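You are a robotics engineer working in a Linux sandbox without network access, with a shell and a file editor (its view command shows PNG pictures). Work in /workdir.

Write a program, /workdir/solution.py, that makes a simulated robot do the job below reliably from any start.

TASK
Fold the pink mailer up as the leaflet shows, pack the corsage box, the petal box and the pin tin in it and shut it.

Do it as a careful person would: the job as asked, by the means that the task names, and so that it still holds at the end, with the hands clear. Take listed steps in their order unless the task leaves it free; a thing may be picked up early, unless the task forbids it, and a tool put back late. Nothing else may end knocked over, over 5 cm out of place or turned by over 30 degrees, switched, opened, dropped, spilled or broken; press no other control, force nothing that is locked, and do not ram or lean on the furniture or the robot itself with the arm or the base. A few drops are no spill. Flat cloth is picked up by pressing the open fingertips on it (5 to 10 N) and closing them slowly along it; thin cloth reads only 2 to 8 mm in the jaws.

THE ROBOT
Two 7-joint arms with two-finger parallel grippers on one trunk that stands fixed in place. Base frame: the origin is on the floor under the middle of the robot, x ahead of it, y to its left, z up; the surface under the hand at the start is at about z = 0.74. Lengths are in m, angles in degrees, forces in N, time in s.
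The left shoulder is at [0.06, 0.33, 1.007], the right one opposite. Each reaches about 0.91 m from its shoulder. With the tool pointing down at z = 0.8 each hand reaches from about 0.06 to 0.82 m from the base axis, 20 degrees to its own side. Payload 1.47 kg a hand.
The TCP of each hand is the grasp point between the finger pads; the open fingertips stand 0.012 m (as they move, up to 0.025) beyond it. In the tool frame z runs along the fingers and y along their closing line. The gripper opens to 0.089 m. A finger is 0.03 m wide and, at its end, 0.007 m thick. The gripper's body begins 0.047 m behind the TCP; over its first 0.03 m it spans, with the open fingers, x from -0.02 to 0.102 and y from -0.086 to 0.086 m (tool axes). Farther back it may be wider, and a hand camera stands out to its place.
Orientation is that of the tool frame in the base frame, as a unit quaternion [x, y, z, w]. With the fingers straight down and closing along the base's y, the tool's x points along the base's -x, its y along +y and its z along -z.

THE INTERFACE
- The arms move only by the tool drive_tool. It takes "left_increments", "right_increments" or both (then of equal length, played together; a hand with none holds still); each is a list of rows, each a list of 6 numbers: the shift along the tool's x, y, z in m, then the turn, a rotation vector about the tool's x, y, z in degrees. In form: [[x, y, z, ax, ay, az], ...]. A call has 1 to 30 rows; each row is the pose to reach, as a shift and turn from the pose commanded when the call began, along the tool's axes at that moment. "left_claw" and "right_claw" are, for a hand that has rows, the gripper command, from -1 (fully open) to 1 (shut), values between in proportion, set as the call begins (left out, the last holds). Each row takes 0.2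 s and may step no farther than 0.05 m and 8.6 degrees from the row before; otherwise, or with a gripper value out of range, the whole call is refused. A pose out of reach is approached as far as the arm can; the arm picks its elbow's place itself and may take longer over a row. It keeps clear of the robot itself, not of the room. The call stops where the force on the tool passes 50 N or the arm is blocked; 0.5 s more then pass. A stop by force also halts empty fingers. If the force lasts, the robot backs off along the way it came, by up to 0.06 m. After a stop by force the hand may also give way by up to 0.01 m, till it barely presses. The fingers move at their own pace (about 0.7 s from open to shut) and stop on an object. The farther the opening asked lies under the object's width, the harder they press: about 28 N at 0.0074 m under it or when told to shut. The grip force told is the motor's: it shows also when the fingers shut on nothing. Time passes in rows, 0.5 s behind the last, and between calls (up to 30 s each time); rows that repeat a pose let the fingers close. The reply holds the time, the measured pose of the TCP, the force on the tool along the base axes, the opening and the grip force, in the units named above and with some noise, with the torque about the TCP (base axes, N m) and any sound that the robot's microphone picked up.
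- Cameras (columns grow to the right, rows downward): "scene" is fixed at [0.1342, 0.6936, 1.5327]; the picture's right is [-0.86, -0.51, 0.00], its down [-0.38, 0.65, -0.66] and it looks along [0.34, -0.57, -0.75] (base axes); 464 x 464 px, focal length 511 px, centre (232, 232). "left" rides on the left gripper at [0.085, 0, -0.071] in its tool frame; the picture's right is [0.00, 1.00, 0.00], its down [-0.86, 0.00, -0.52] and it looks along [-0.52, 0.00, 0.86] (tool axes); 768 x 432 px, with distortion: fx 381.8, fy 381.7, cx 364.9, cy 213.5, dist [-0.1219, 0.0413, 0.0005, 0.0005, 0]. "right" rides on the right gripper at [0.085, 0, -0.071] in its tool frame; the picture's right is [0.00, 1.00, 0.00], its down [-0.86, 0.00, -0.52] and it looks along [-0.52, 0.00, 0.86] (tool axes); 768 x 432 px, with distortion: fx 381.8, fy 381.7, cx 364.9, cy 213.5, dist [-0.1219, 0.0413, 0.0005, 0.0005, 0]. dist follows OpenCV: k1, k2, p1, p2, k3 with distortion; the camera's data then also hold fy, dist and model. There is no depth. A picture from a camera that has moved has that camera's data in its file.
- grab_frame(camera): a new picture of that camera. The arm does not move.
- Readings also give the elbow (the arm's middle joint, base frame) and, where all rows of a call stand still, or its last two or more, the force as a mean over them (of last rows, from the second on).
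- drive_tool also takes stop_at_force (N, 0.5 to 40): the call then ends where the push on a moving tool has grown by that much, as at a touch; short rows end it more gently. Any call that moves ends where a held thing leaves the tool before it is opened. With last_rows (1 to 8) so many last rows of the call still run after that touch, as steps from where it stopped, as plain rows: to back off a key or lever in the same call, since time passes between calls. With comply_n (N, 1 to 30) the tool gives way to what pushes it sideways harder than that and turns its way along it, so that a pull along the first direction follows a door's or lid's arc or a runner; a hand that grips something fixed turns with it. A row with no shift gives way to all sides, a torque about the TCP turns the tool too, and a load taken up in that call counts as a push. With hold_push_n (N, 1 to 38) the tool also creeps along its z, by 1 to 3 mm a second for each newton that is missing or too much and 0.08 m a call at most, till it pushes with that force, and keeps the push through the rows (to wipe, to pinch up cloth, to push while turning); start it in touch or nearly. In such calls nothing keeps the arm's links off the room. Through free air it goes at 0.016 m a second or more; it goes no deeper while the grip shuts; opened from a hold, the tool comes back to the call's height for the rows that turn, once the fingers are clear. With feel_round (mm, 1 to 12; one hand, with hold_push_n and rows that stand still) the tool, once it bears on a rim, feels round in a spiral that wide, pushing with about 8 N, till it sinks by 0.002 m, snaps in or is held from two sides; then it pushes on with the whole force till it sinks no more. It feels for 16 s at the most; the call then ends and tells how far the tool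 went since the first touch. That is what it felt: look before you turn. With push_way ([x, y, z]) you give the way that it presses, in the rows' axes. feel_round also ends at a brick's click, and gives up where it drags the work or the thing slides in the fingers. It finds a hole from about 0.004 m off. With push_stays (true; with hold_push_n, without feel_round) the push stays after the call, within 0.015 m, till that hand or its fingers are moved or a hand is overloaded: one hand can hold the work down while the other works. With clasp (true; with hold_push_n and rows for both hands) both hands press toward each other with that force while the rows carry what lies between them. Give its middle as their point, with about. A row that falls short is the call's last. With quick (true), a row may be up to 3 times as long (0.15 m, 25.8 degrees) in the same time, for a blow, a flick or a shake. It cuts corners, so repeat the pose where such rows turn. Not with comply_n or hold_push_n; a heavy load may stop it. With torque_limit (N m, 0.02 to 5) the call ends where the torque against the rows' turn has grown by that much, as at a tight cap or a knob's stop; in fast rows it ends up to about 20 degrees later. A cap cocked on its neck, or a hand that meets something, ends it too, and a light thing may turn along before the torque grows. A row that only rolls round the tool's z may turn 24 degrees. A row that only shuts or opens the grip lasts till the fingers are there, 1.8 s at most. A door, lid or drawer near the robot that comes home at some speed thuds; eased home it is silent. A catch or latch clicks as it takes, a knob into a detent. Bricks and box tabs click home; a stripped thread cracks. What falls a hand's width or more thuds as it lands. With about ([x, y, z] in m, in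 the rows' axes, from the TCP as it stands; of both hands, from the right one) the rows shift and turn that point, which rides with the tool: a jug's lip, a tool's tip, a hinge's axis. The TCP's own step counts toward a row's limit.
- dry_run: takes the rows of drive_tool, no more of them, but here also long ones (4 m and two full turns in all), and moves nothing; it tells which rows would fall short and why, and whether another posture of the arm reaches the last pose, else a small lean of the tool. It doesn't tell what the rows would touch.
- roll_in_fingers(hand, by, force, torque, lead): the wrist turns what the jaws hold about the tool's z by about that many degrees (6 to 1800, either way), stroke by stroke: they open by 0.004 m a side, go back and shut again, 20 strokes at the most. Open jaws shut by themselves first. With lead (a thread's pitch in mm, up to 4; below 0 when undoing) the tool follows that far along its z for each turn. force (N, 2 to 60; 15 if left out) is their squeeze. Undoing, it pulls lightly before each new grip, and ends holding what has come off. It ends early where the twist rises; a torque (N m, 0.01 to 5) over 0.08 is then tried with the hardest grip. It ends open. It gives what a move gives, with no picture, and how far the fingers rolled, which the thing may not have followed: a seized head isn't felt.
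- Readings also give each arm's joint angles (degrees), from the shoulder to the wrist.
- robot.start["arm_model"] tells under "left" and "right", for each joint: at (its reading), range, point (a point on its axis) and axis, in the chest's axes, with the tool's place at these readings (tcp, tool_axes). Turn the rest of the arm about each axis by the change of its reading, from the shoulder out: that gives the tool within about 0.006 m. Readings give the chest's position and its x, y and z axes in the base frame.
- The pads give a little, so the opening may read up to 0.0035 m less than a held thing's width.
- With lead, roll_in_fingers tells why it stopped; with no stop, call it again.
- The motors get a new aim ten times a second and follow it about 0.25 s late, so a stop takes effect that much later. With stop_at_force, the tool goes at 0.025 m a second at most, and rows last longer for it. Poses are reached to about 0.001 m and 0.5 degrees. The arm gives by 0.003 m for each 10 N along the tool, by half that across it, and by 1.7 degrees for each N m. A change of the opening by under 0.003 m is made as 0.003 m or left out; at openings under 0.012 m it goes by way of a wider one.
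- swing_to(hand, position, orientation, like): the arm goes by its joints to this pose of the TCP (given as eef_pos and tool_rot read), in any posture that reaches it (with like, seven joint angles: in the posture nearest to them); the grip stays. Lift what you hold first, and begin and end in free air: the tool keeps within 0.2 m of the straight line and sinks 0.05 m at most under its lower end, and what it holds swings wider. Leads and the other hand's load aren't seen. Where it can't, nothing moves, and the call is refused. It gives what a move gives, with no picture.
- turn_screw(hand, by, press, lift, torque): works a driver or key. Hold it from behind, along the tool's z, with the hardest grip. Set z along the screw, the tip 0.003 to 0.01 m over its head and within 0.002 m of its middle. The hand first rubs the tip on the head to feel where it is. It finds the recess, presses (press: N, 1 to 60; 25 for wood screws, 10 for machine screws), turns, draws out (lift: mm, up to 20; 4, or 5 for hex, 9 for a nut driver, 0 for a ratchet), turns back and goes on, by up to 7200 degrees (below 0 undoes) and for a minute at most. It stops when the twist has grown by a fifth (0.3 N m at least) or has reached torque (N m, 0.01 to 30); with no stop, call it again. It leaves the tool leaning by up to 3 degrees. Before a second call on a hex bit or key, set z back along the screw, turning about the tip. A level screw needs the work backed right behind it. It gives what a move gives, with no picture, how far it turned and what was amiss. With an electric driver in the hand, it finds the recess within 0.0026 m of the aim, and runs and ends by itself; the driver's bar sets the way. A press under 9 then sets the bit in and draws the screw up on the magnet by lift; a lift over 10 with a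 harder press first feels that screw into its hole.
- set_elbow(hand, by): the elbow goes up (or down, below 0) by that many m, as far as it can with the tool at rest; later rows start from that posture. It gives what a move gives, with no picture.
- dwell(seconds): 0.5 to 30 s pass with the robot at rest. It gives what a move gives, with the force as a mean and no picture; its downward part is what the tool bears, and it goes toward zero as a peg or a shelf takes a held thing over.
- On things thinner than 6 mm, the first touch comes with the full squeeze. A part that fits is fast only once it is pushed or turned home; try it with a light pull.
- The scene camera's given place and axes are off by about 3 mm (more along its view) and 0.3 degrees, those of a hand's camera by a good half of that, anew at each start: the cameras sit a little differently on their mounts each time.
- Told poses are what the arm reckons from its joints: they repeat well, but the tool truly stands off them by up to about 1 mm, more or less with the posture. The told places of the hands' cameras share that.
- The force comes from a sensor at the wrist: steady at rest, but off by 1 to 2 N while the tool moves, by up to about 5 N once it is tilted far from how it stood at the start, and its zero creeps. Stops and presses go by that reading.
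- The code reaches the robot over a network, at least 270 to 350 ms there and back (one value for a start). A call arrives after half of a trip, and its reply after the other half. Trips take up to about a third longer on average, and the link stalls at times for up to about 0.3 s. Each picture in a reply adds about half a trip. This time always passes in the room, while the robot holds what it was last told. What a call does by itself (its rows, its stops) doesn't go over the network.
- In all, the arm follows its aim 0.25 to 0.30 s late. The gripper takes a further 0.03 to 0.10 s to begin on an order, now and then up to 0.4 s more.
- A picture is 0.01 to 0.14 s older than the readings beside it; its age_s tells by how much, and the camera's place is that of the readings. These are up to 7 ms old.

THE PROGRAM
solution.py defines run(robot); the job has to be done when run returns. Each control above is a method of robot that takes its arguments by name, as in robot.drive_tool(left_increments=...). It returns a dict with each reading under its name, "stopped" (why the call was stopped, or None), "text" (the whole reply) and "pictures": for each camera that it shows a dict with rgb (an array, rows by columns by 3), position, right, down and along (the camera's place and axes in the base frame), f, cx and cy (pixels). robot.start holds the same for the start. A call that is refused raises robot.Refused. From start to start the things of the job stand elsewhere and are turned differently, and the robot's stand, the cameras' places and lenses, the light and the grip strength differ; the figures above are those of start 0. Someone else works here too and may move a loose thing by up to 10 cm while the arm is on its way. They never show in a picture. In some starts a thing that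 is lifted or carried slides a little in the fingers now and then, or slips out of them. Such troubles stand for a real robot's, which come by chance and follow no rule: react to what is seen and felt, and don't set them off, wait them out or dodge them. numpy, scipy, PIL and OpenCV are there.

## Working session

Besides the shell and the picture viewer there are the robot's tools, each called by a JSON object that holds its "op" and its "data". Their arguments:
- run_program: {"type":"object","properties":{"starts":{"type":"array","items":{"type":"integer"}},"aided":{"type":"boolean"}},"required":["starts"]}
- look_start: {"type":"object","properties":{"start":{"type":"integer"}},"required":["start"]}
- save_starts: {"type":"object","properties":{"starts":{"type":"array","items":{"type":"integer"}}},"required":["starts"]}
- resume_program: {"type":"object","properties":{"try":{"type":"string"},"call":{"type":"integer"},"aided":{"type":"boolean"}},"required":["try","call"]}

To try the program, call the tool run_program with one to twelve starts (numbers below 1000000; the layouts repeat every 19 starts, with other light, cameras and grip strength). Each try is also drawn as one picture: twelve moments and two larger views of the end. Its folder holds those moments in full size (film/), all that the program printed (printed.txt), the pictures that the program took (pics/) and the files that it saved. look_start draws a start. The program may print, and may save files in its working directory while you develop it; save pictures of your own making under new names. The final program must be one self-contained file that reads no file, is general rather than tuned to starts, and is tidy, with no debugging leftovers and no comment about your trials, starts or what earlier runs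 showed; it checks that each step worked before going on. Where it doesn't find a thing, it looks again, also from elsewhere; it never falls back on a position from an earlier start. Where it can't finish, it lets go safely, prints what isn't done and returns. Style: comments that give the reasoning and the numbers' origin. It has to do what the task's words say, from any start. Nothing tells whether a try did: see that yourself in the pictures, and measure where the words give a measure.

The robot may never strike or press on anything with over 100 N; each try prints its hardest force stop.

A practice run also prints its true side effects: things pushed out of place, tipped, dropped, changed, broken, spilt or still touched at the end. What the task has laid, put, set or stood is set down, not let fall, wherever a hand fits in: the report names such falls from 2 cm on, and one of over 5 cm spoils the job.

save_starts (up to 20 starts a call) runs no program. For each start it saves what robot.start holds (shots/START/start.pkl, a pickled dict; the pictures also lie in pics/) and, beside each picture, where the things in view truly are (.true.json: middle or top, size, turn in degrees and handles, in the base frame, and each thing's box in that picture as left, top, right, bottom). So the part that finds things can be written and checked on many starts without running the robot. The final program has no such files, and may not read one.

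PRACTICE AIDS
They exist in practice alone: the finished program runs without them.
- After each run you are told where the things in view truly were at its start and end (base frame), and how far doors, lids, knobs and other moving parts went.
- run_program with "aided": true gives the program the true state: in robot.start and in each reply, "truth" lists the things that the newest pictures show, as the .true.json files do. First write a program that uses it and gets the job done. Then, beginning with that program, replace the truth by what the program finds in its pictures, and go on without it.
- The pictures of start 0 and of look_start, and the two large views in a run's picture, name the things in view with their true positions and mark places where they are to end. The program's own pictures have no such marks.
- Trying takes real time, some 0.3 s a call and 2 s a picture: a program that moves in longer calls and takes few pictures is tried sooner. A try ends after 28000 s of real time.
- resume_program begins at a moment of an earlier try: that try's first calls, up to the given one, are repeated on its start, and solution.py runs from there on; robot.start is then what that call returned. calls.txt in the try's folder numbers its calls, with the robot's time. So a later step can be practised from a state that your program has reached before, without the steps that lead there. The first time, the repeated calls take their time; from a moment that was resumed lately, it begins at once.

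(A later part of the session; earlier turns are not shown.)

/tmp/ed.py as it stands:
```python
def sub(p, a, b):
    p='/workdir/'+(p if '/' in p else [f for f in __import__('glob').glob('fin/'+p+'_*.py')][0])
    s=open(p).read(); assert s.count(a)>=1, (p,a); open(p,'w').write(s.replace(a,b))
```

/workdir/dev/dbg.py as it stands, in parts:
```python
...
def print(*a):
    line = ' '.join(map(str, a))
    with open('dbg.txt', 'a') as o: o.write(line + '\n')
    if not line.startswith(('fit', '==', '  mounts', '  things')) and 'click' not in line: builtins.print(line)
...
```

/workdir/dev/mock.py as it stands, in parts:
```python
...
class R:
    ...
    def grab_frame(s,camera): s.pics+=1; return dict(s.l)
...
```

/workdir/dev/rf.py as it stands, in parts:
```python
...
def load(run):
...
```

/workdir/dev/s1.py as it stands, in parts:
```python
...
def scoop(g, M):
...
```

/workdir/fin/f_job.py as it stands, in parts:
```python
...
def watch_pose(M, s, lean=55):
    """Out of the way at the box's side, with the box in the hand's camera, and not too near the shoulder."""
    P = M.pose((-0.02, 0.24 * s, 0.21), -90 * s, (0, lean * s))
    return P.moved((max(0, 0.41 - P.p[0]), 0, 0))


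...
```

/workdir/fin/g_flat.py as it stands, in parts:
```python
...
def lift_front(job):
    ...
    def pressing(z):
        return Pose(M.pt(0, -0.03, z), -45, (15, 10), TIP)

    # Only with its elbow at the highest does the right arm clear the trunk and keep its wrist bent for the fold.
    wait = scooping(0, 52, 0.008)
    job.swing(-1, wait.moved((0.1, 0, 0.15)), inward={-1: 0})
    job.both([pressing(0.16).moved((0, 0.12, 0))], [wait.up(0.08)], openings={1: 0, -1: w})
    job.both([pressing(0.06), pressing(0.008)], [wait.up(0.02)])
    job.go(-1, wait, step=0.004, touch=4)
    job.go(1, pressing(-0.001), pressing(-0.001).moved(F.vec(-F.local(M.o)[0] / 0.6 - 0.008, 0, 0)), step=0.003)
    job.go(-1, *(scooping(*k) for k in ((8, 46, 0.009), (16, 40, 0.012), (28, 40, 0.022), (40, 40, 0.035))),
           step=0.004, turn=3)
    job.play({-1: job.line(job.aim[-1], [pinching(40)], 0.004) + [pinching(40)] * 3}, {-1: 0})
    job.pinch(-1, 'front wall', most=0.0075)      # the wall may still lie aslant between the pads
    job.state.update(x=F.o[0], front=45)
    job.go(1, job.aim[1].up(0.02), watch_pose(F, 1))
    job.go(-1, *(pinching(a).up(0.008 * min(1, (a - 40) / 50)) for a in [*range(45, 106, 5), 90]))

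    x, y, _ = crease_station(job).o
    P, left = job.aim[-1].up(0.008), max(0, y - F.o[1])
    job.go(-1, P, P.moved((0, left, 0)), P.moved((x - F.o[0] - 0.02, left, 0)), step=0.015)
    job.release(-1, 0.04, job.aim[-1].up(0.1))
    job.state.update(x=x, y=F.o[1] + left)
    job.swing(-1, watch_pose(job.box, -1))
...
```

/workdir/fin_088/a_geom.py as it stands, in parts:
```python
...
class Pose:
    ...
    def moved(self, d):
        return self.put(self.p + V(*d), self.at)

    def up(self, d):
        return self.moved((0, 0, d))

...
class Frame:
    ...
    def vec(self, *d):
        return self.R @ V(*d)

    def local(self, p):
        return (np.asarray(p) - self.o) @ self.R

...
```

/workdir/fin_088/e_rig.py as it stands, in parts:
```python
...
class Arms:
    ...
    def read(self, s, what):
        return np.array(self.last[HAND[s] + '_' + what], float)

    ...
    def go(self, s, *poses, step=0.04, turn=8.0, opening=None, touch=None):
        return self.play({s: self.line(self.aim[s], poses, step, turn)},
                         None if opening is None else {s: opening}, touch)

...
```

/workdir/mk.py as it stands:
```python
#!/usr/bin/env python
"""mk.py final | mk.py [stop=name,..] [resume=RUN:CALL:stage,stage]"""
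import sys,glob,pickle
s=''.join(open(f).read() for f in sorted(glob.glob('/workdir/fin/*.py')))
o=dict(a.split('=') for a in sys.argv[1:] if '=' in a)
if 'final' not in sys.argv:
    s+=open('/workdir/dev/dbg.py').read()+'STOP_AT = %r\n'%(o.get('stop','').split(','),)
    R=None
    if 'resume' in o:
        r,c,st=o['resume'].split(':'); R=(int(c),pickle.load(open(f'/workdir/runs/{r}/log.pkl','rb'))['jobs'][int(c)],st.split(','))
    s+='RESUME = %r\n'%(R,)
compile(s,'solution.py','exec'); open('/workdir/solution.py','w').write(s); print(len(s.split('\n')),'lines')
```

View /tmp/m.png

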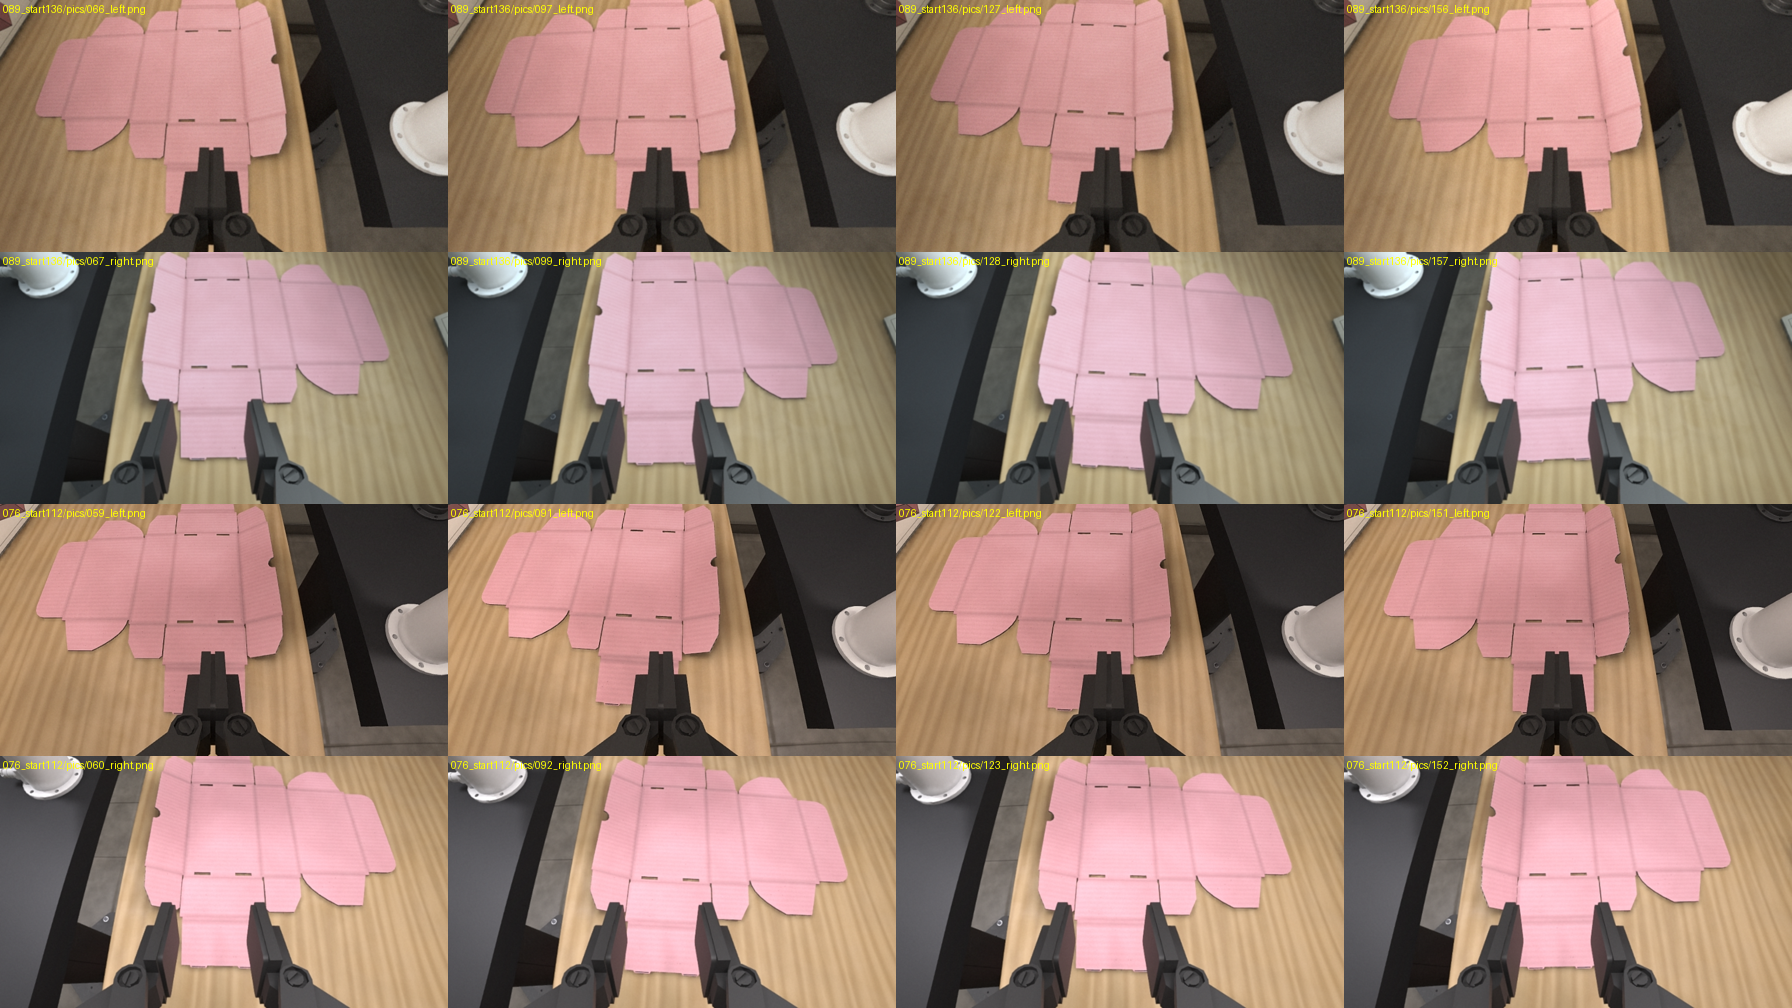

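```bash
cd /workdir && mv fin fin_new && cp -r fin_088 fin && python mk.py resume=093_start136:38:lift_front; rm -r fin && mv fin_new fin; sed -n 39,50p runs/089_start136/calls.txt | tr '\n' ';'
```

```text
2003 lines
39 71.3 s drive_tool;40 73.4 s drive_tool;41 75.5 s drive_tool;42 80.3 s drive_tool;43 84.0 s drive_tool;44 86.3 s drive_tool;45 87.4 s drive_tool;46 90.3 s drive_tool;47 94.1 s drive_tool;48 95.6 s drive_tool;49 99.1 s drive_tool;50 101.7 s swing_to;
```

{"op": "resume_program", "data": {"try": "089_start136", "call": 38, "aided": true}}

```text
start 136: the program ran to its end; ended at 103 s after 14 calls; force stops 0; side effects: none; picture: runs/094_start136/film.png
truly, at the start (base frame, m): pink mailer middle [0.479, 0.035, 0.741], turned -137.0 degrees; corsage box middle [0.331, -0.241, 0.756], turned 68.0 degrees; pink mailer inside top [0.481, 0.032, 0.743], turned -137.0 degrees; petal box middle [0.41, -0.272, 0.755], turned 68.0 degrees; pin tin middle [0.489, -0.303, 0.754], turned 68.0 degrees; pink mailer front wall middle [0.415, 0.102, 0.741], turned to 0.0 degrees (shut 90.0, open 0.0); pink mailer back wall middle [0.543, -0.033, 0.741], turned to -0.0 degrees (shut 90.0, open 0.0); pink mailer left outer wall middle [0.577, 0.128, 0.741], turned to 0.0 degrees (shut 90.0, open 0.0); pink mailer left front ear middle [0.508, 0.189, 0.741], turned to -0.0 degrees (shut 90.0, open 0.0); pink mailer right outer wall middle [0.381, -0.058, 0.741], turned to 0.0 degrees (shut 90.0, open 0.0); pink mailer right front ear middle [0.323, 0.014, 0.741], turned to -0.0 degrees (shut 90.0, open 0.0); order board middle [0.41, -0.272, 0.743], turned 68.0 degrees; pink mailer left wall top middle [0.602, 0.152, 0.741], turned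 to 0.0 degrees (shut 90.0, open 0.0); pink mailer right wall top middle [0.355, -0.082, 0.741], turned to 0.0 degrees (shut 90.0, open 0.0); pink mailer left back ear middle [0.634, 0.056, 0.741], turned to 0.0 degrees (shut 90.0, open 0.0); pink mailer right back ear middle [0.449, -0.119, 0.741], turned to 0.0 degrees (shut 90.0, open 0.0)
truly, at the end (base frame, m): pink mailer middle [0.398, 0.197, 0.742], turned -88.0 degrees; pink mailer inside top [0.402, 0.197, 0.743], turned -88.0 degrees; petal box middle [0.41, -0.272, 0.755], turned 68.0 degrees; pin tin middle [0.489, -0.303, 0.754], turned 68.0 degrees; pink mailer right inner wall middle [0.405, -0.007, 0.742], turned to -0.0 degrees (shut 90.0, open 0.0); pink mailer left inner wall middle [0.391, 0.401, 0.742], turned to -0.0 degrees (shut 90.0, open 0.0); pink mailer right wall top middle [0.404, 0.027, 0.742], turned to 0.5 degrees (shut 90.0, open 0.0); pink mailer left wall top middle [0.392, 0.367, 0.742], turned to 0.4 degrees (shut 90.0, open 0.0); pink mailer right outer wall middle [0.403, 0.062, 0.742], turned to 0.0 degrees (shut 90.0, open 0.0); pink mailer right front ear middle [0.321, 0.067, 0.764], turned to 0.0 degrees (shut 90.0, open 0.0); pink mailer left outer wall middle [0.393, 0.332, 0.742], turned to -0.0 degrees (shut 90.0, open 0.0); pink mailer left front ear middle [0.312, 0.322, 0.764], turned to 0.1 degrees (shut 90.0, open 0.0); pink mailer left back ear middle [0.485, 0.328, 0.742], turned to 0.3 degrees (shut 90.0, open 0.0); pink mailer right back ear middle [0.494, 0.073, 0.742], turned to 0.2 degrees (shut 90.0, open 0.0); pink mailer left lid wing middle [0.579, 0.319, 0.742], turned to 0.3 degrees (shut 90.0, open 0.0); pink mailer right lid wing middle [0.587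, 0.088, 0.742], turned to 0.1 degrees (shut 90.0, open 0.0)
truly, parts that move: pink mailer front wall turns from 90 (shut) to 0 (open) degrees: 0 at the start, 0 to 88.6 on the way, 48 at the end; pink mailer back wall turns from 90 (shut) to 0 (open) degrees: -0 at the start, -0 to 2.8 on the way, -0 at the end; pink mailer left outer wall turns from 90 (shut) to 0 (open) degrees: 0 at the start, 0 to 0.3 on the way, -0 at the end; pink mailer left front ear turns from 90 (shut) to 0 (open) degrees: -0 at the start, -0 to 0.1 on the way, 0.1 at the end; pink mailer right outer wall turns from 90 (shut) to 0 (open) degrees: 0 at the start, 0 to 0.1 on the way, 0 at the end; pink mailer right front ear turns from 90 (shut) to 0 (open) degrees: -0 at the start, -0 to -0 on the way, 0 at the end; pink mailer left wall top turns from 90 (shut) to 0 (open) degrees: 0 at the start, 0 to 0.6 on the way, 0.4 at the end; pink mailer right wall top turns from 90 (shut) to 0 (open) degrees: 0 at the start, 0 to 0.6 on the way, 0.5 at the end
done
```

```bash
cd /workdir && for r in 094_start136 093_start136; do grep -E -A1 "lift_front" runs/$r/trace.txt | sed -E 's/l \[[^]]*\] F\[[^]]*\] w[0-9.]+ \| //; s/q \[[^]]*\] //' | cut -c1-170; done
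```

```text
#39 t=71 lift_front:1174 | r [-145, -68, 101] F[0, 1, 0] w30.1 |  | [-70, -12, 144, 135, -73, 25, 45] ey-224
#40 t=73 lift_front:1177 | r [-144, -69, 41] F[0, 1, 0] w30.1 |  | [-69, -24, 141, 133, -81, 17, 59] ey-172
#41 t=75 lift_front:1178 | r [-145, -68, 22] F[0, 1, 0] w30.1 |  | [-70, -28, 142, 131, -85, 16, 65] ey-156
#42 t=80 lift_front:1179 | r [-123, -66, 22] F[-1, 0, 0] w30.1 |  | [-70, -28, 142, 131, -85, 16, 65] ey-156
#43 t=84 lift_front:1180 | r [-101, -60, 45] F[-5, 1, -2] w30.7 | front=35 | [-65, -29, 140, 130, -90, 26, 69] ey-154
#44 t=86 lift_front:1182 | r [-107, -58, 38] F[-2, 1, 4] w3.2 | front=39 | [-64, -31, 140, 130, -91, 27, 72] ey-149
#45 t=87 pinch:809 | r [-106, -58, 38] F[-2, 1, 4] w3.2 | front=39 | [-64, -31, 140, 130, -91, 27, 72] ey-149
#46 t=91 lift_front:1185 | r [-107, -59, 37] F[-1, 1, 5] w2.9 | front=38 | [-64, -31, 140, 130, -91, 27, 72] ey-149
#47 t=95 lift_front:1186 | r [-62, -58, 62] F[0, 0, 1] w3.2 | front=89 | [-97, -21, 158, 125, 36, 25, -58] ey-182
#48 t=96 lift_front:1190 | r [-63, -57, 70] F[-1, 0, 0] w3.2 | front=86 back=3 | [-94, -21, 154, 124, 37, 28, -59] ey-181
#49 t=99 lift_front:1191 | r [-84, -55, 170] F[0, 0, 0] w40.0 | front=48 | [-85, -10, 143, 121, 21, 40, -46] ey-236
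#50 t=102 swing:822 | r [4, -236, 210] F[-1, 0, 0] w40.0 | front=48 | [-60, -35, 71, 142, 92, 84, -125] ey-173 SWING_TO
#40 t=76 lift_front:1176 | r [-148, -67, 102] F[0, 1, 0] w30.1 |  | [68, 10, 7, 135, -79, 32, 48] ey-234
#41 t=78 lift_front:1177 | r [-148, -68, 41] F[0, 1, 0] w30.1 |  | [68, 19, 6, 132, -91, 32, 61] ey-192
#42 t=80 lift_front:1178 | r [-148, -67, 22] F[0, 1, 0] w30.1 |  | [69, 23, 6, 131, -95, 32, 65] ey-178
#43 t=85 lift_front:1179 | r [-122, -68, 22] F[-1, 1, 0] w30.1 |  | [69, 23, 6, 131, -95, 32, 65] ey-178
#44 t=88 lift_front:1180 | r [-97, -60, 45] F[-5, 1, -2] w30.7 | front=36 | [72, 23, 6, 130, -98, 44, 66] ey-174
#45 t=91 lift_front:1182 | r [-103, -60, 36] F[0, 1, 3] w3.2 | front=39 | [73, 24, 6, 130, -100, 46, 69] ey-167
#46 t=92 pinch:809 | r [-103, -60, 36] F[0, 1, 3] w3.2 | front=39 | [73, 24, 6, 130, -100, 46, 69] ey-167
#47 t=95 lift_front:1185 | r [-104, -60, 36] F[0, 0, 5] w3.2 | front=39 | [73, 24, 6, 130, -100, 46, 69] ey-167
#48 t=98 lift_front:1186 | r [-62, -60, 62] F[0, 0, 0] w3.2 | front=87 back=2 | [22, 25, 37, 126, -17, 22, -20] ey-240
#49 t=100 lift_front:1190 | r [-62, -59, 70] F[0, 0, 0] w3.2 | front=84 back=3 | [21, 24, 38, 126, -16, 23, -21] ey-243
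#50 t=102 lift_front:1191 | r [-84, -55, 169] F[0, 0, 0] w40.0 | front=48 | [12, 12, 49, 122, -2, 37, -30] ey-272
#51 t=106 swing:822 | r [4, -238, 210] F[-1, 0, 0] w40.0 | front=48 | [-60, -35, 71, 142, 92, 84, -125] ey-172 SWING_TO
```

```bash
cd /workdir && cat > solution.py <<'E'
def run(robot):
    s=robot.start
    for k in ('right_eef_pos','right_tool_rot','right_force','right_torque','right_opening','right_joint angles','left_eef_pos','stopped'): print(k,s.get(k))
    print([l for l in s['text'].split('\n') if not l.startswith(('left_','right_','time','chest','truth'))][:4])
    r=robot.grab_frame(camera='left')
    for t in r['truth']:
        if t['name'] in ('pink mailer','pink mailer front wall','pink mailer back wall'): print(t['name'],t['centre'],t.get('now'),t.get('tilt'),t.get('yaw'))
E
```

```text
(no output)
```

{"op": "resume_program", "data": {"try": "089_start136", "call": 47, "aided": true}}

```text
start 136: the program ran to its end; ended at 95 s after 1 calls; force stops 0; side effects: mailer front is still touched; picture: runs/095_start136/film.png
truly, at the start (base frame, m): pink mailer middle [0.479, 0.035, 0.741], turned -137.0 degrees; corsage box middle [0.331, -0.241, 0.756], turned 68.0 degrees; pink mailer inside top [0.481, 0.032, 0.743], turned -137.0 degrees; petal box middle [0.41, -0.272, 0.755], turned 68.0 degrees; pin tin middle [0.489, -0.303, 0.754], turned 68.0 degrees; pink mailer front wall middle [0.415, 0.102, 0.741], turned to 0.0 degrees (shut 90.0, open 0.0); pink mailer back wall middle [0.543, -0.033, 0.741], turned to -0.0 degrees (shut 90.0, open 0.0); pink mailer left outer wall middle [0.577, 0.128, 0.741], turned to 0.0 degrees (shut 90.0, open 0.0); pink mailer left front ear middle [0.508,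 0.189, 0.741], turned to -0.0 degrees (shut 90.0, open 0.0); pink mailer right outer wall middle [0.381, -0.058, 0.741], turned to 0.0 degrees (shut 90.0, open 0.0); pink mailer right front ear middle [0.323, 0.014, 0.741], turned to -0.0 degrees (shut 90.0, open 0.0); order board middle [0.41, -0.272, 0.743], turned 68.0 degrees; pink mailer left wall top middle [0.602, 0.152, 0.741], turned to 0.0 degrees (shut 90.0, open 0.0); pink mailer right wall top middle [0.355, -0.082, 0.741], turned to 0.0 degrees (shut 90.0, open 0.0); pink mailer left back ear middle [0.634, 0.056, 0.741], turned to 0.0 degrees (shut 90.0, open 0.0); pink mailer right back ear middle [0.449, -0.119, 0.741], turned to 0.0 degrees (shut 90.0, open 0.0)
truly, at the end (base frame, m): pink mailer middle [0.407, 0.206, 0.741], turned -91.0 degrees; pink mailer inside top [0.411, 0.206, 0.743], turned -91.0 degrees; petal box middle [0.41, -0.272, 0.755], turned 68.0 degrees; pin tin middle [0.489, -0.303, 0.754], turned 68.0 degrees; pink mailer right front ear middle [0.326, 0.08, 0.766], turned to 0.0 degrees (shut 90.0, open 0.0); pink mailer front wall middle [0.327, 0.207, 0.767], turned to 54.7 degrees (shut 90.0, open 0.0); pink mailer right outer wall middle [0.404, 0.071, 0.742], turned to 0.1 degrees (shut 90.0, open 0.0); pink mailer right wall top middle [0.404, 0.036, 0.742], turned to 0.4 degrees (shut 90.0, open 0.0); pink mailer right inner wall middle [0.403, 0.002, 0.742], turned to -0.0 degrees (shut 90.0, open 0.0); pink mailer left front ear middle [0.33, 0.335, 0.766], turned to 0.1 degrees (shut 90.0, open 0.0); pink mailer right back ear middle [0.496, 0.077, 0.742], turned to 0.3 degrees (shut 90.0, open 0.0); pink mailer back wall middle [0.5, 0.204, 0.742], turned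 to -0.0 degrees (shut 90.0, open 0.0); pink mailer left inner wall middle [0.41, 0.41, 0.742], turned to 0.0 degrees (shut 90.0, open 0.0); pink mailer left wall top middle [0.41, 0.376, 0.742], turned to 0.2 degrees (shut 90.0, open 0.0); pink mailer left outer wall middle [0.409, 0.341, 0.742], turned to -0.0 degrees (shut 90.0, open 0.0); pink mailer left back ear middle [0.501, 0.332, 0.742], turned to 0.1 degrees (shut 90.0, open 0.0)
truly, parts that move: pink mailer front wall turns from 90 (shut) to 0 (open) degrees: 0 at the start, 0 to 55 on the way, 54.7 at the end; pink mailer back wall turns from 90 (shut) to 0 (open) degrees: -0 at the start, -0 to -0 on the way, -0 at the end; pink mailer left outer wall turns from 90 (shut) to 0 (open) degrees: 0 at the start, 0 to 0 on the way, -0 at the end; pink mailer left front ear turns from 90 (shut) to 0 (open) degrees: -0 at the start, -0 to 0.1 on the way, 0.1 at the end; pink mailer right outer wall turns from 90 (shut) to 0 (open) degrees: 0 at the start, 0 to 0.2 on the way, 0.1 at the end; pink mailer right front ear turns from 90 (shut) to 0 (open) degrees: -0 at the start, -0 to -0 on the way, 0 at the end; pink mailer left wall top turns from 90 (shut) to 0 (open) degrees: 0 at the start, 0 to 0.6 on the way, 0.2 at the end; pink mailer right wall top turns from 90 (shut) to 0 (open) degrees: 0 at the start, 0 to 0.6 on the way, 0.4 at the end
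right_eef_pos [0.3115, 0.1415, 0.8088]
right_tool_rot [0.698, 0.704, 0.097, -0.092]
right_force [-2.6, 1.9, 8.5]
right_torque [-0.1, -0.28, -0.04]
right_opening 0.0099
right_joint angles [-96.2, -20.7, 157.3, 124.6, 34.3, 26.0, -56.8]
left_eef_pos [0.4102, 0.4399, 0.9499]
stopped None
["right joints allow a turn about the tool's z of: [250.0, -120.0]"]
pink mailer [0.407, 0.206, 0.741] None 0 -91.0
pink mailer front wall [0.327, 0.207, 0.767] 54.7 None None
pink mailer back wall [0.5, 0.204, 0.742] -0.0 None None
```

{"op": "resume_program", "data": {"try": "089_start136", "call": 42, "aided": true}}

```text
start 136: the program ran to its end; ended at 81 s after 1 calls; force stops 0; side effects: mailer is still touched; mailer front is still touched; picture: runs/096_start136/film.png
truly, at the start (base frame, m): pink mailer middle [0.479, 0.035, 0.741], turned -137.0 degrees; corsage box middle [0.331, -0.241, 0.756], turned 68.0 degrees; pink mailer inside top [0.481, 0.032, 0.743], turned -137.0 degrees; petal box middle [0.41, -0.272, 0.755], turned 68.0 degrees; pin tin middle [0.489, -0.303, 0.754], turned 68.0 degrees; pink mailer front wall middle [0.415, 0.102, 0.741], turned to 0.0 degrees (shut 90.0, open 0.0); pink mailer back wall middle [0.543, -0.033, 0.741], turned to -0.0 degrees (shut 90.0, open 0.0); pink mailer left outer wall middle [0.577, 0.128, 0.741], turned to 0.0 degrees (shut 90.0, open 0.0); pink mailer left front ear middle [0.508, 0.189, 0.741], turned to -0.0 degrees (shut 90.0, open 0.0); pink mailer right outer wall middle [0.381, -0.058, 0.741], turned to 0.0 degrees (shut 90.0, open 0.0); pink mailer right front ear middle [0.323, 0.014, 0.741], turned to -0.0 degrees (shut 90.0, open 0.0); order board middle [0.41,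 -0.272, 0.743], turned 68.0 degrees; pink mailer left wall top middle [0.602, 0.152, 0.741], turned to 0.0 degrees (shut 90.0, open 0.0); pink mailer right wall top middle [0.355, -0.082, 0.741], turned to 0.0 degrees (shut 90.0, open 0.0); pink mailer left back ear middle [0.634, 0.056, 0.741], turned to 0.0 degrees (shut 90.0, open 0.0); pink mailer right back ear middle [0.449, -0.119, 0.741], turned to 0.0 degrees (shut 90.0, open 0.0)
truly, at the end (base frame, m): pink mailer middle [0.373, 0.199, 0.741], turned -91.0 degrees; pink mailer inside top [0.377, 0.199, 0.743], turned -91.0 degrees; petal box middle [0.41, -0.272, 0.755], turned 68.0 degrees; pin tin middle [0.489, -0.303, 0.754], turned 68.0 degrees; pink mailer right front ear middle [0.278, 0.074, 0.742], turned to 0.0 degrees (shut 90.0, open 0.0); pink mailer front wall middle [0.28, 0.202, 0.742], turned to 0.3 degrees (shut 90.0, open 0.0); pink mailer right outer wall middle [0.37, 0.064, 0.742], turned to 0.0 degrees (shut 90.0, open 0.0); pink mailer back wall middle [0.466, 0.197, 0.742], turned to 0.0 degrees (shut 90.0, open 0.0); pink mailer right wall top middle [0.369, 0.03, 0.742], turned to 0.6 degrees (shut 90.0, open 0.0); pink mailer right back ear middle [0.461, 0.07, 0.742], turned to 0.1 degrees (shut 90.0, open 0.0); pink mailer left outer wall middle [0.376, 0.334, 0.742], turned to 0.0 degrees (shut 90.0, open 0.0); pink mailer left front ear middle [0.284, 0.329, 0.742], turned to 0.1 degrees (shut 90.0, open 0.0); pink mailer right inner wall middle [0.368, -0.005, 0.742], turned to -0.0 degrees (shut 90.0, open 0.0); pink mailer left back ear middle [0.468, 0.325, 0.742], turned to 0.1 degrees (shut 90.0, open 0.0); pink mailer left wall top middle [0.377, 0.369, 0.742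], turned to 0.6 degrees (shut 90.0, open 0.0); pink mailer lid middle [0.557, 0.195, 0.742], turned to -0.0 degrees (shut 90.0, open 0.0)
truly, parts that move: pink mailer front wall turns from 90 (shut) to 0 (open) degrees: 0 at the start, 0 to 0.3 on the way, 0.3 at the end; pink mailer back wall turns from 90 (shut) to 0 (open) degrees: -0 at the start, -0 to -0 on the way, 0 at the end; pink mailer left outer wall turns from 90 (shut) to 0 (open) degrees: 0 at the start, 0 to 0 on the way, 0 at the end; pink mailer left front ear turns from 90 (shut) to 0 (open) degrees: -0 at the start, -0 to 0.1 on the way, 0.1 at the end; pink mailer right outer wall turns from 90 (shut) to 0 (open) degrees: 0 at the start, 0 to 0 on the way, 0 at the end; pink mailer right front ear turns from 90 (shut) to 0 (open) degrees: -0 at the start, -0 to -0 on the way, 0 at the end; pink mailer left wall top turns from 90 (shut) to 0 (open) degrees: 0 at the start, 0 to 0.6 on the way, 0.6 at the end; pink mailer right wall top turns from 90 (shut) to 0 (open) degrees: 0 at the start, 0 to 0.6 on the way, 0.6 at the end
right_eef_pos [0.2492, 0.1347, 0.7618]
right_tool_rot [0.632, 0.694, 0.315, 0.141]
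right_force [-1.3, 0.7, -0.6]
right_torque [-0.08, -0.02, -0.07]
right_opening 0.0301
right_joint angles [-70.3, -27.8, 142.5, 131.0, -83.9, 16.0, 64.0]
left_eef_pos [0.3573, 0.1735, 0.7671]
stopped None
["left joints allow a turn about the tool's z of: [130.0, -220.0]"]
pink mailer [0.373, 0.199, 0.741] None 0 -91.0
pink mailer front wall [0.28, 0.202, 0.742] 0.3 None None
pink mailer back wall [0.466, 0.197, 0.742] 0.0 None None
```

{"op": "resume_program", "data": {"try": "089_start136", "call": 45, "aided": true}}

```text
start 136: the program ran to its end; ended at 88 s after 1 calls; force stops 0; side effects: mailer is still touched; mailer front is still touched; picture: runs/097_start136/film.png
truly, at the start (base frame, m): pink mailer middle [0.479, 0.035, 0.741], turned -137.0 degrees; corsage box middle [0.331, -0.241, 0.756], turned 68.0 degrees; pink mailer inside top [0.481, 0.032, 0.743], turned -137.0 degrees; petal box middle [0.41, -0.272, 0.755], turned 68.0 degrees; pin tin middle [0.489, -0.303, 0.754], turned 68.0 degrees; pink mailer front wall middle [0.415, 0.102, 0.741], turned to 0.0 degrees (shut 90.0, open 0.0); pink mailer back wall middle [0.543, -0.033, 0.741], turned to -0.0 degrees (shut 90.0, open 0.0); pink mailer left outer wall middle [0.577, 0.128, 0.741], turned to 0.0 degrees (shut 90.0, open 0.0); pink mailer left front ear middle [0.508, 0.189, 0.741], turned to -0.0 degrees (shut 90.0, open 0.0); pink mailer right outer wall middle [0.381, -0.058, 0.741], turned to 0.0 degrees (shut 90.0, open 0.0); pink mailer right front ear middle [0.323, 0.014, 0.741], turned to -0.0 degrees (shut 90.0, open 0.0); order board middle [0.41, -0.272, 0.743], turned 68.0 degrees; pink mailer left wall top middle [0.602, 0.152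, 0.741], turned to 0.0 degrees (shut 90.0, open 0.0); pink mailer right wall top middle [0.355, -0.082, 0.741], turned to 0.0 degrees (shut 90.0, open 0.0); pink mailer left back ear middle [0.634, 0.056, 0.741], turned to 0.0 degrees (shut 90.0, open 0.0); pink mailer right back ear middle [0.449, -0.119, 0.741], turned to 0.0 degrees (shut 90.0, open 0.0)
truly, at the end (base frame, m): pink mailer middle [0.399, 0.207, 0.741], turned -90.0 degrees; pink mailer inside top [0.403, 0.207, 0.743], turned -90.0 degrees; petal box middle [0.41, -0.272, 0.755], turned 68.0 degrees; pin tin middle [0.489, -0.303, 0.754], turned 68.0 degrees; pink mailer front wall middle [0.309, 0.207, 0.755], turned to 26.2 degrees (shut 90.0, open 0.0); pink mailer right front ear middle [0.31, 0.08, 0.755], turned to 0.0 degrees (shut 90.0, open 0.0); pink mailer right outer wall middle [0.398, 0.072, 0.742], turned to 0.1 degrees (shut 90.0, open 0.0); pink mailer back wall middle [0.492, 0.207, 0.742], turned to 0.0 degrees (shut 90.0, open 0.0); pink mailer right wall top middle [0.398, 0.037, 0.742], turned to 0.4 degrees (shut 90.0, open 0.0); pink mailer right back ear middle [0.49, 0.079, 0.742], turned to 0.2 degrees (shut 90.0, open 0.0); pink mailer left front ear middle [0.31, 0.334, 0.755], turned to 0.1 degrees (shut 90.0, open 0.0); pink mailer left outer wall middle [0.399, 0.342, 0.742], turned to 0.0 degrees (shut 90.0, open 0.0); pink mailer right inner wall middle [0.398, 0.003, 0.742], turned to -0.0 degrees (shut 90.0, open 0.0); pink mailer left wall top middle [0.399, 0.377, 0.742], turned to 0.2 degrees (shut 90.0, open 0.0); pink mailer left back ear middle [0.491, 0.334, 0.742], turned to 0.1 degrees (shut 90.0, open 0.0); pink mailer lid middle [0.583, 0.206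, 0.742], turned to -0.0 degrees (shut 90.0, open 0.0)
truly, parts that move: pink mailer front wall turns from 90 (shut) to 0 (open) degrees: 0 at the start, 0 to 26.5 on the way, 26.2 at the end; pink mailer back wall turns from 90 (shut) to 0 (open) degrees: -0 at the start, -0 to -0 on the way, 0 at the end; pink mailer left outer wall turns from 90 (shut) to 0 (open) degrees: 0 at the start, 0 to 0 on the way, 0 at the end; pink mailer left front ear turns from 90 (shut) to 0 (open) degrees: -0 at the start, -0 to 0.1 on the way, 0.1 at the end; pink mailer right outer wall turns from 90 (shut) to 0 (open) degrees: 0 at the start, 0 to 0.1 on the way, 0.1 at the end; pink mailer right front ear turns from 90 (shut) to 0 (open) degrees: -0 at the start, -0 to -0 on the way, 0 at the end; pink mailer left wall top turns from 90 (shut) to 0 (open) degrees: 0 at the start, 0 to 0.6 on the way, 0.2 at the end; pink mailer right wall top turns from 90 (shut) to 0 (open) degrees: 0 at the start, 0 to 0.6 on the way, 0.4 at the end
right_eef_pos [0.2717, 0.1405, 0.7784]
right_tool_rot [0.59, 0.673, 0.388, 0.22]
right_force [-0.3, 2.6, 4.1]
right_torque [-0.27, -0.43, 0.03]
right_opening 0.0056
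right_joint angles [-64.0, -30.9, 140.0, 129.5, -89.8, 27.4, 70.4]
left_eef_pos [0.3571, 0.173, 0.767]
stopped None
["right joints allow a turn about the tool's z of: [100.0, -70.0]"]
pink mailer [0.399, 0.207, 0.741] None 0 -90.0
pink mailer front wall [0.309, 0.207, 0.755] 26.3 None None
pink mailer back wall [0.492, 0.207, 0.742] 0.0 None None
```

```bash
cd /workdir && grep mounts runs/093_start136/dbg.txt; python - <<'E'
import pickle,numpy as np
for r in ('094_start136','093_start136'):
    L=pickle.load(open(f'runs/{r}/log.pkl','rb'))
    for n,name,kw,rep in L['calls']:
        if 39<=n<=48: print(r[:3],n,rep['right_eef_pos'],rep['left_eef_pos'],rep['left_force'],rep['right_opening'])
E
```

```text
  mounts [ 0.7 -0.1  0.9 -0.  -0.  -0.3] [ 1.6  0.2 -2.4 -0.1  0.  -0.2] edge [0.2592 0.2   ] 0.4 err [-0.0014, -0.0012, 0.0364]
094 39 [0.2487, 0.1352, 0.8414] [0.4023, 0.2954, 0.923] [-0.2, -0.2, -0.5] 0.0301
094 40 [0.2496, 0.1347, 0.7815] [0.4024, 0.1753, 0.7711] [-0.4, -0.4, 0.3] 0.0301
094 41 [0.2493, 0.1353, 0.762] [0.4024, 0.1756, 0.7714] [-0.6, -0.3, 0.3] 0.0301
094 42 [0.2488, 0.1352, 0.7621] [0.3595, 0.1747, 0.767] [4.4, 1.6, 8.1] 0.0301
094 43 [0.2753, 0.1422, 0.7854] [0.359, 0.1741, 0.7667] [4.0, 0.8, 8.1] 0.0307
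094 44 [0.2708, 0.1408, 0.7776] [0.359, 0.1737, 0.7667] [3.7, -0.1, 8.2] 0.0032
094 45 [0.2706, 0.1408, 0.7776] [0.3587, 0.1737, 0.7667] [3.3, -0.1, 8.3] 0.0032
094 46 [0.271, 0.1403, 0.7774] [0.4111, 0.4409, 0.9501] [-0.3, 0.2, 0.2] 0.0029
094 47 [0.3106, 0.1389, 0.8021] [0.4112, 0.4401, 0.9494] [-0.8, 0.1, 0.2] 0.0032
094 48 [0.3165, 0.1399, 0.81] [0.4112, 0.4402, 0.9492] [-0.4, 0.5, 0.4] 0.0032
093 39 [0.3489, 0.1349, 0.912] [0.4662, 0.3415, 0.9096] [-0.6, -0.1, -0.2] 0.0
093 40 [0.2495, 0.1348, 0.8416] [0.4021, 0.2949, 0.9231] [-0.5, 0.0, -0.3] 0.0301
093 41 [0.2494, 0.1344, 0.7815] [0.402, 0.1751, 0.7707] [-0.4, -0.1, 0.2] 0.0301
093 42 [0.2495, 0.1348, 0.7618] [0.4023, 0.1753, 0.7706] [-0.5, -0.1, 0.1] 0.0301
093 43 [0.2487, 0.1345, 0.7618] [0.36, 0.174, 0.7669] [4.0, 0.7, 7.9] 0.0301
093 44 [0.2755, 0.1416, 0.7848] [0.3595, 0.1738, 0.7668] [3.8, 0.5, 8.6] 0.0307
093 45 [0.2716, 0.1397, 0.7761] [0.3598, 0.1731, 0.7668] [4.2, -1.1, 8.0] 0.0032
093 46 [0.2716, 0.1397, 0.7761] [0.3598, 0.1731, 0.7668] [4.1, -1.1, 8.0] 0.0032
093 47 [0.2713, 0.1395, 0.776] [0.4104, 0.4409, 0.9499] [-0.4, 0.1, 0.3] 0.0032
093 48 [0.3113, 0.1395, 0.8015] [0.41, 0.4405, 0.9496] [-0.5, 0.3, 0.4] 0.0032
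```

```bash
cd /workdir && python - <<'E'
exec(open('/tmp/ed.py').read())
sub('g', """    job.go(1, pressing(-0.001), pressing(-0.001).moved(F.vec(-F.local(M.o)[0] / 0.6 - 0.008, 0, 0)), step=0.003)
""", """    # The arm gives 0.5 mm a newton: 8 N slide the blank, and 20 N then hold it against the 5 N of the scoop.
    slid = pressing(-0.001).moved(F.vec(-F.local(M.o)[0] / 0.6 - 0.008, 0, 0))
    job.go(1, pressing(-0.001), slid, slid.up(-0.006), step=0.003)
""")
sub('g', "    job.go(1, job.aim[1].up(0.02), watch_pose(F, 1))", "    job.go(1, slid.up(0.02), watch_pose(F, 1))")
E
python mk.py stop=crease_front
```

```text
2005 lines
```

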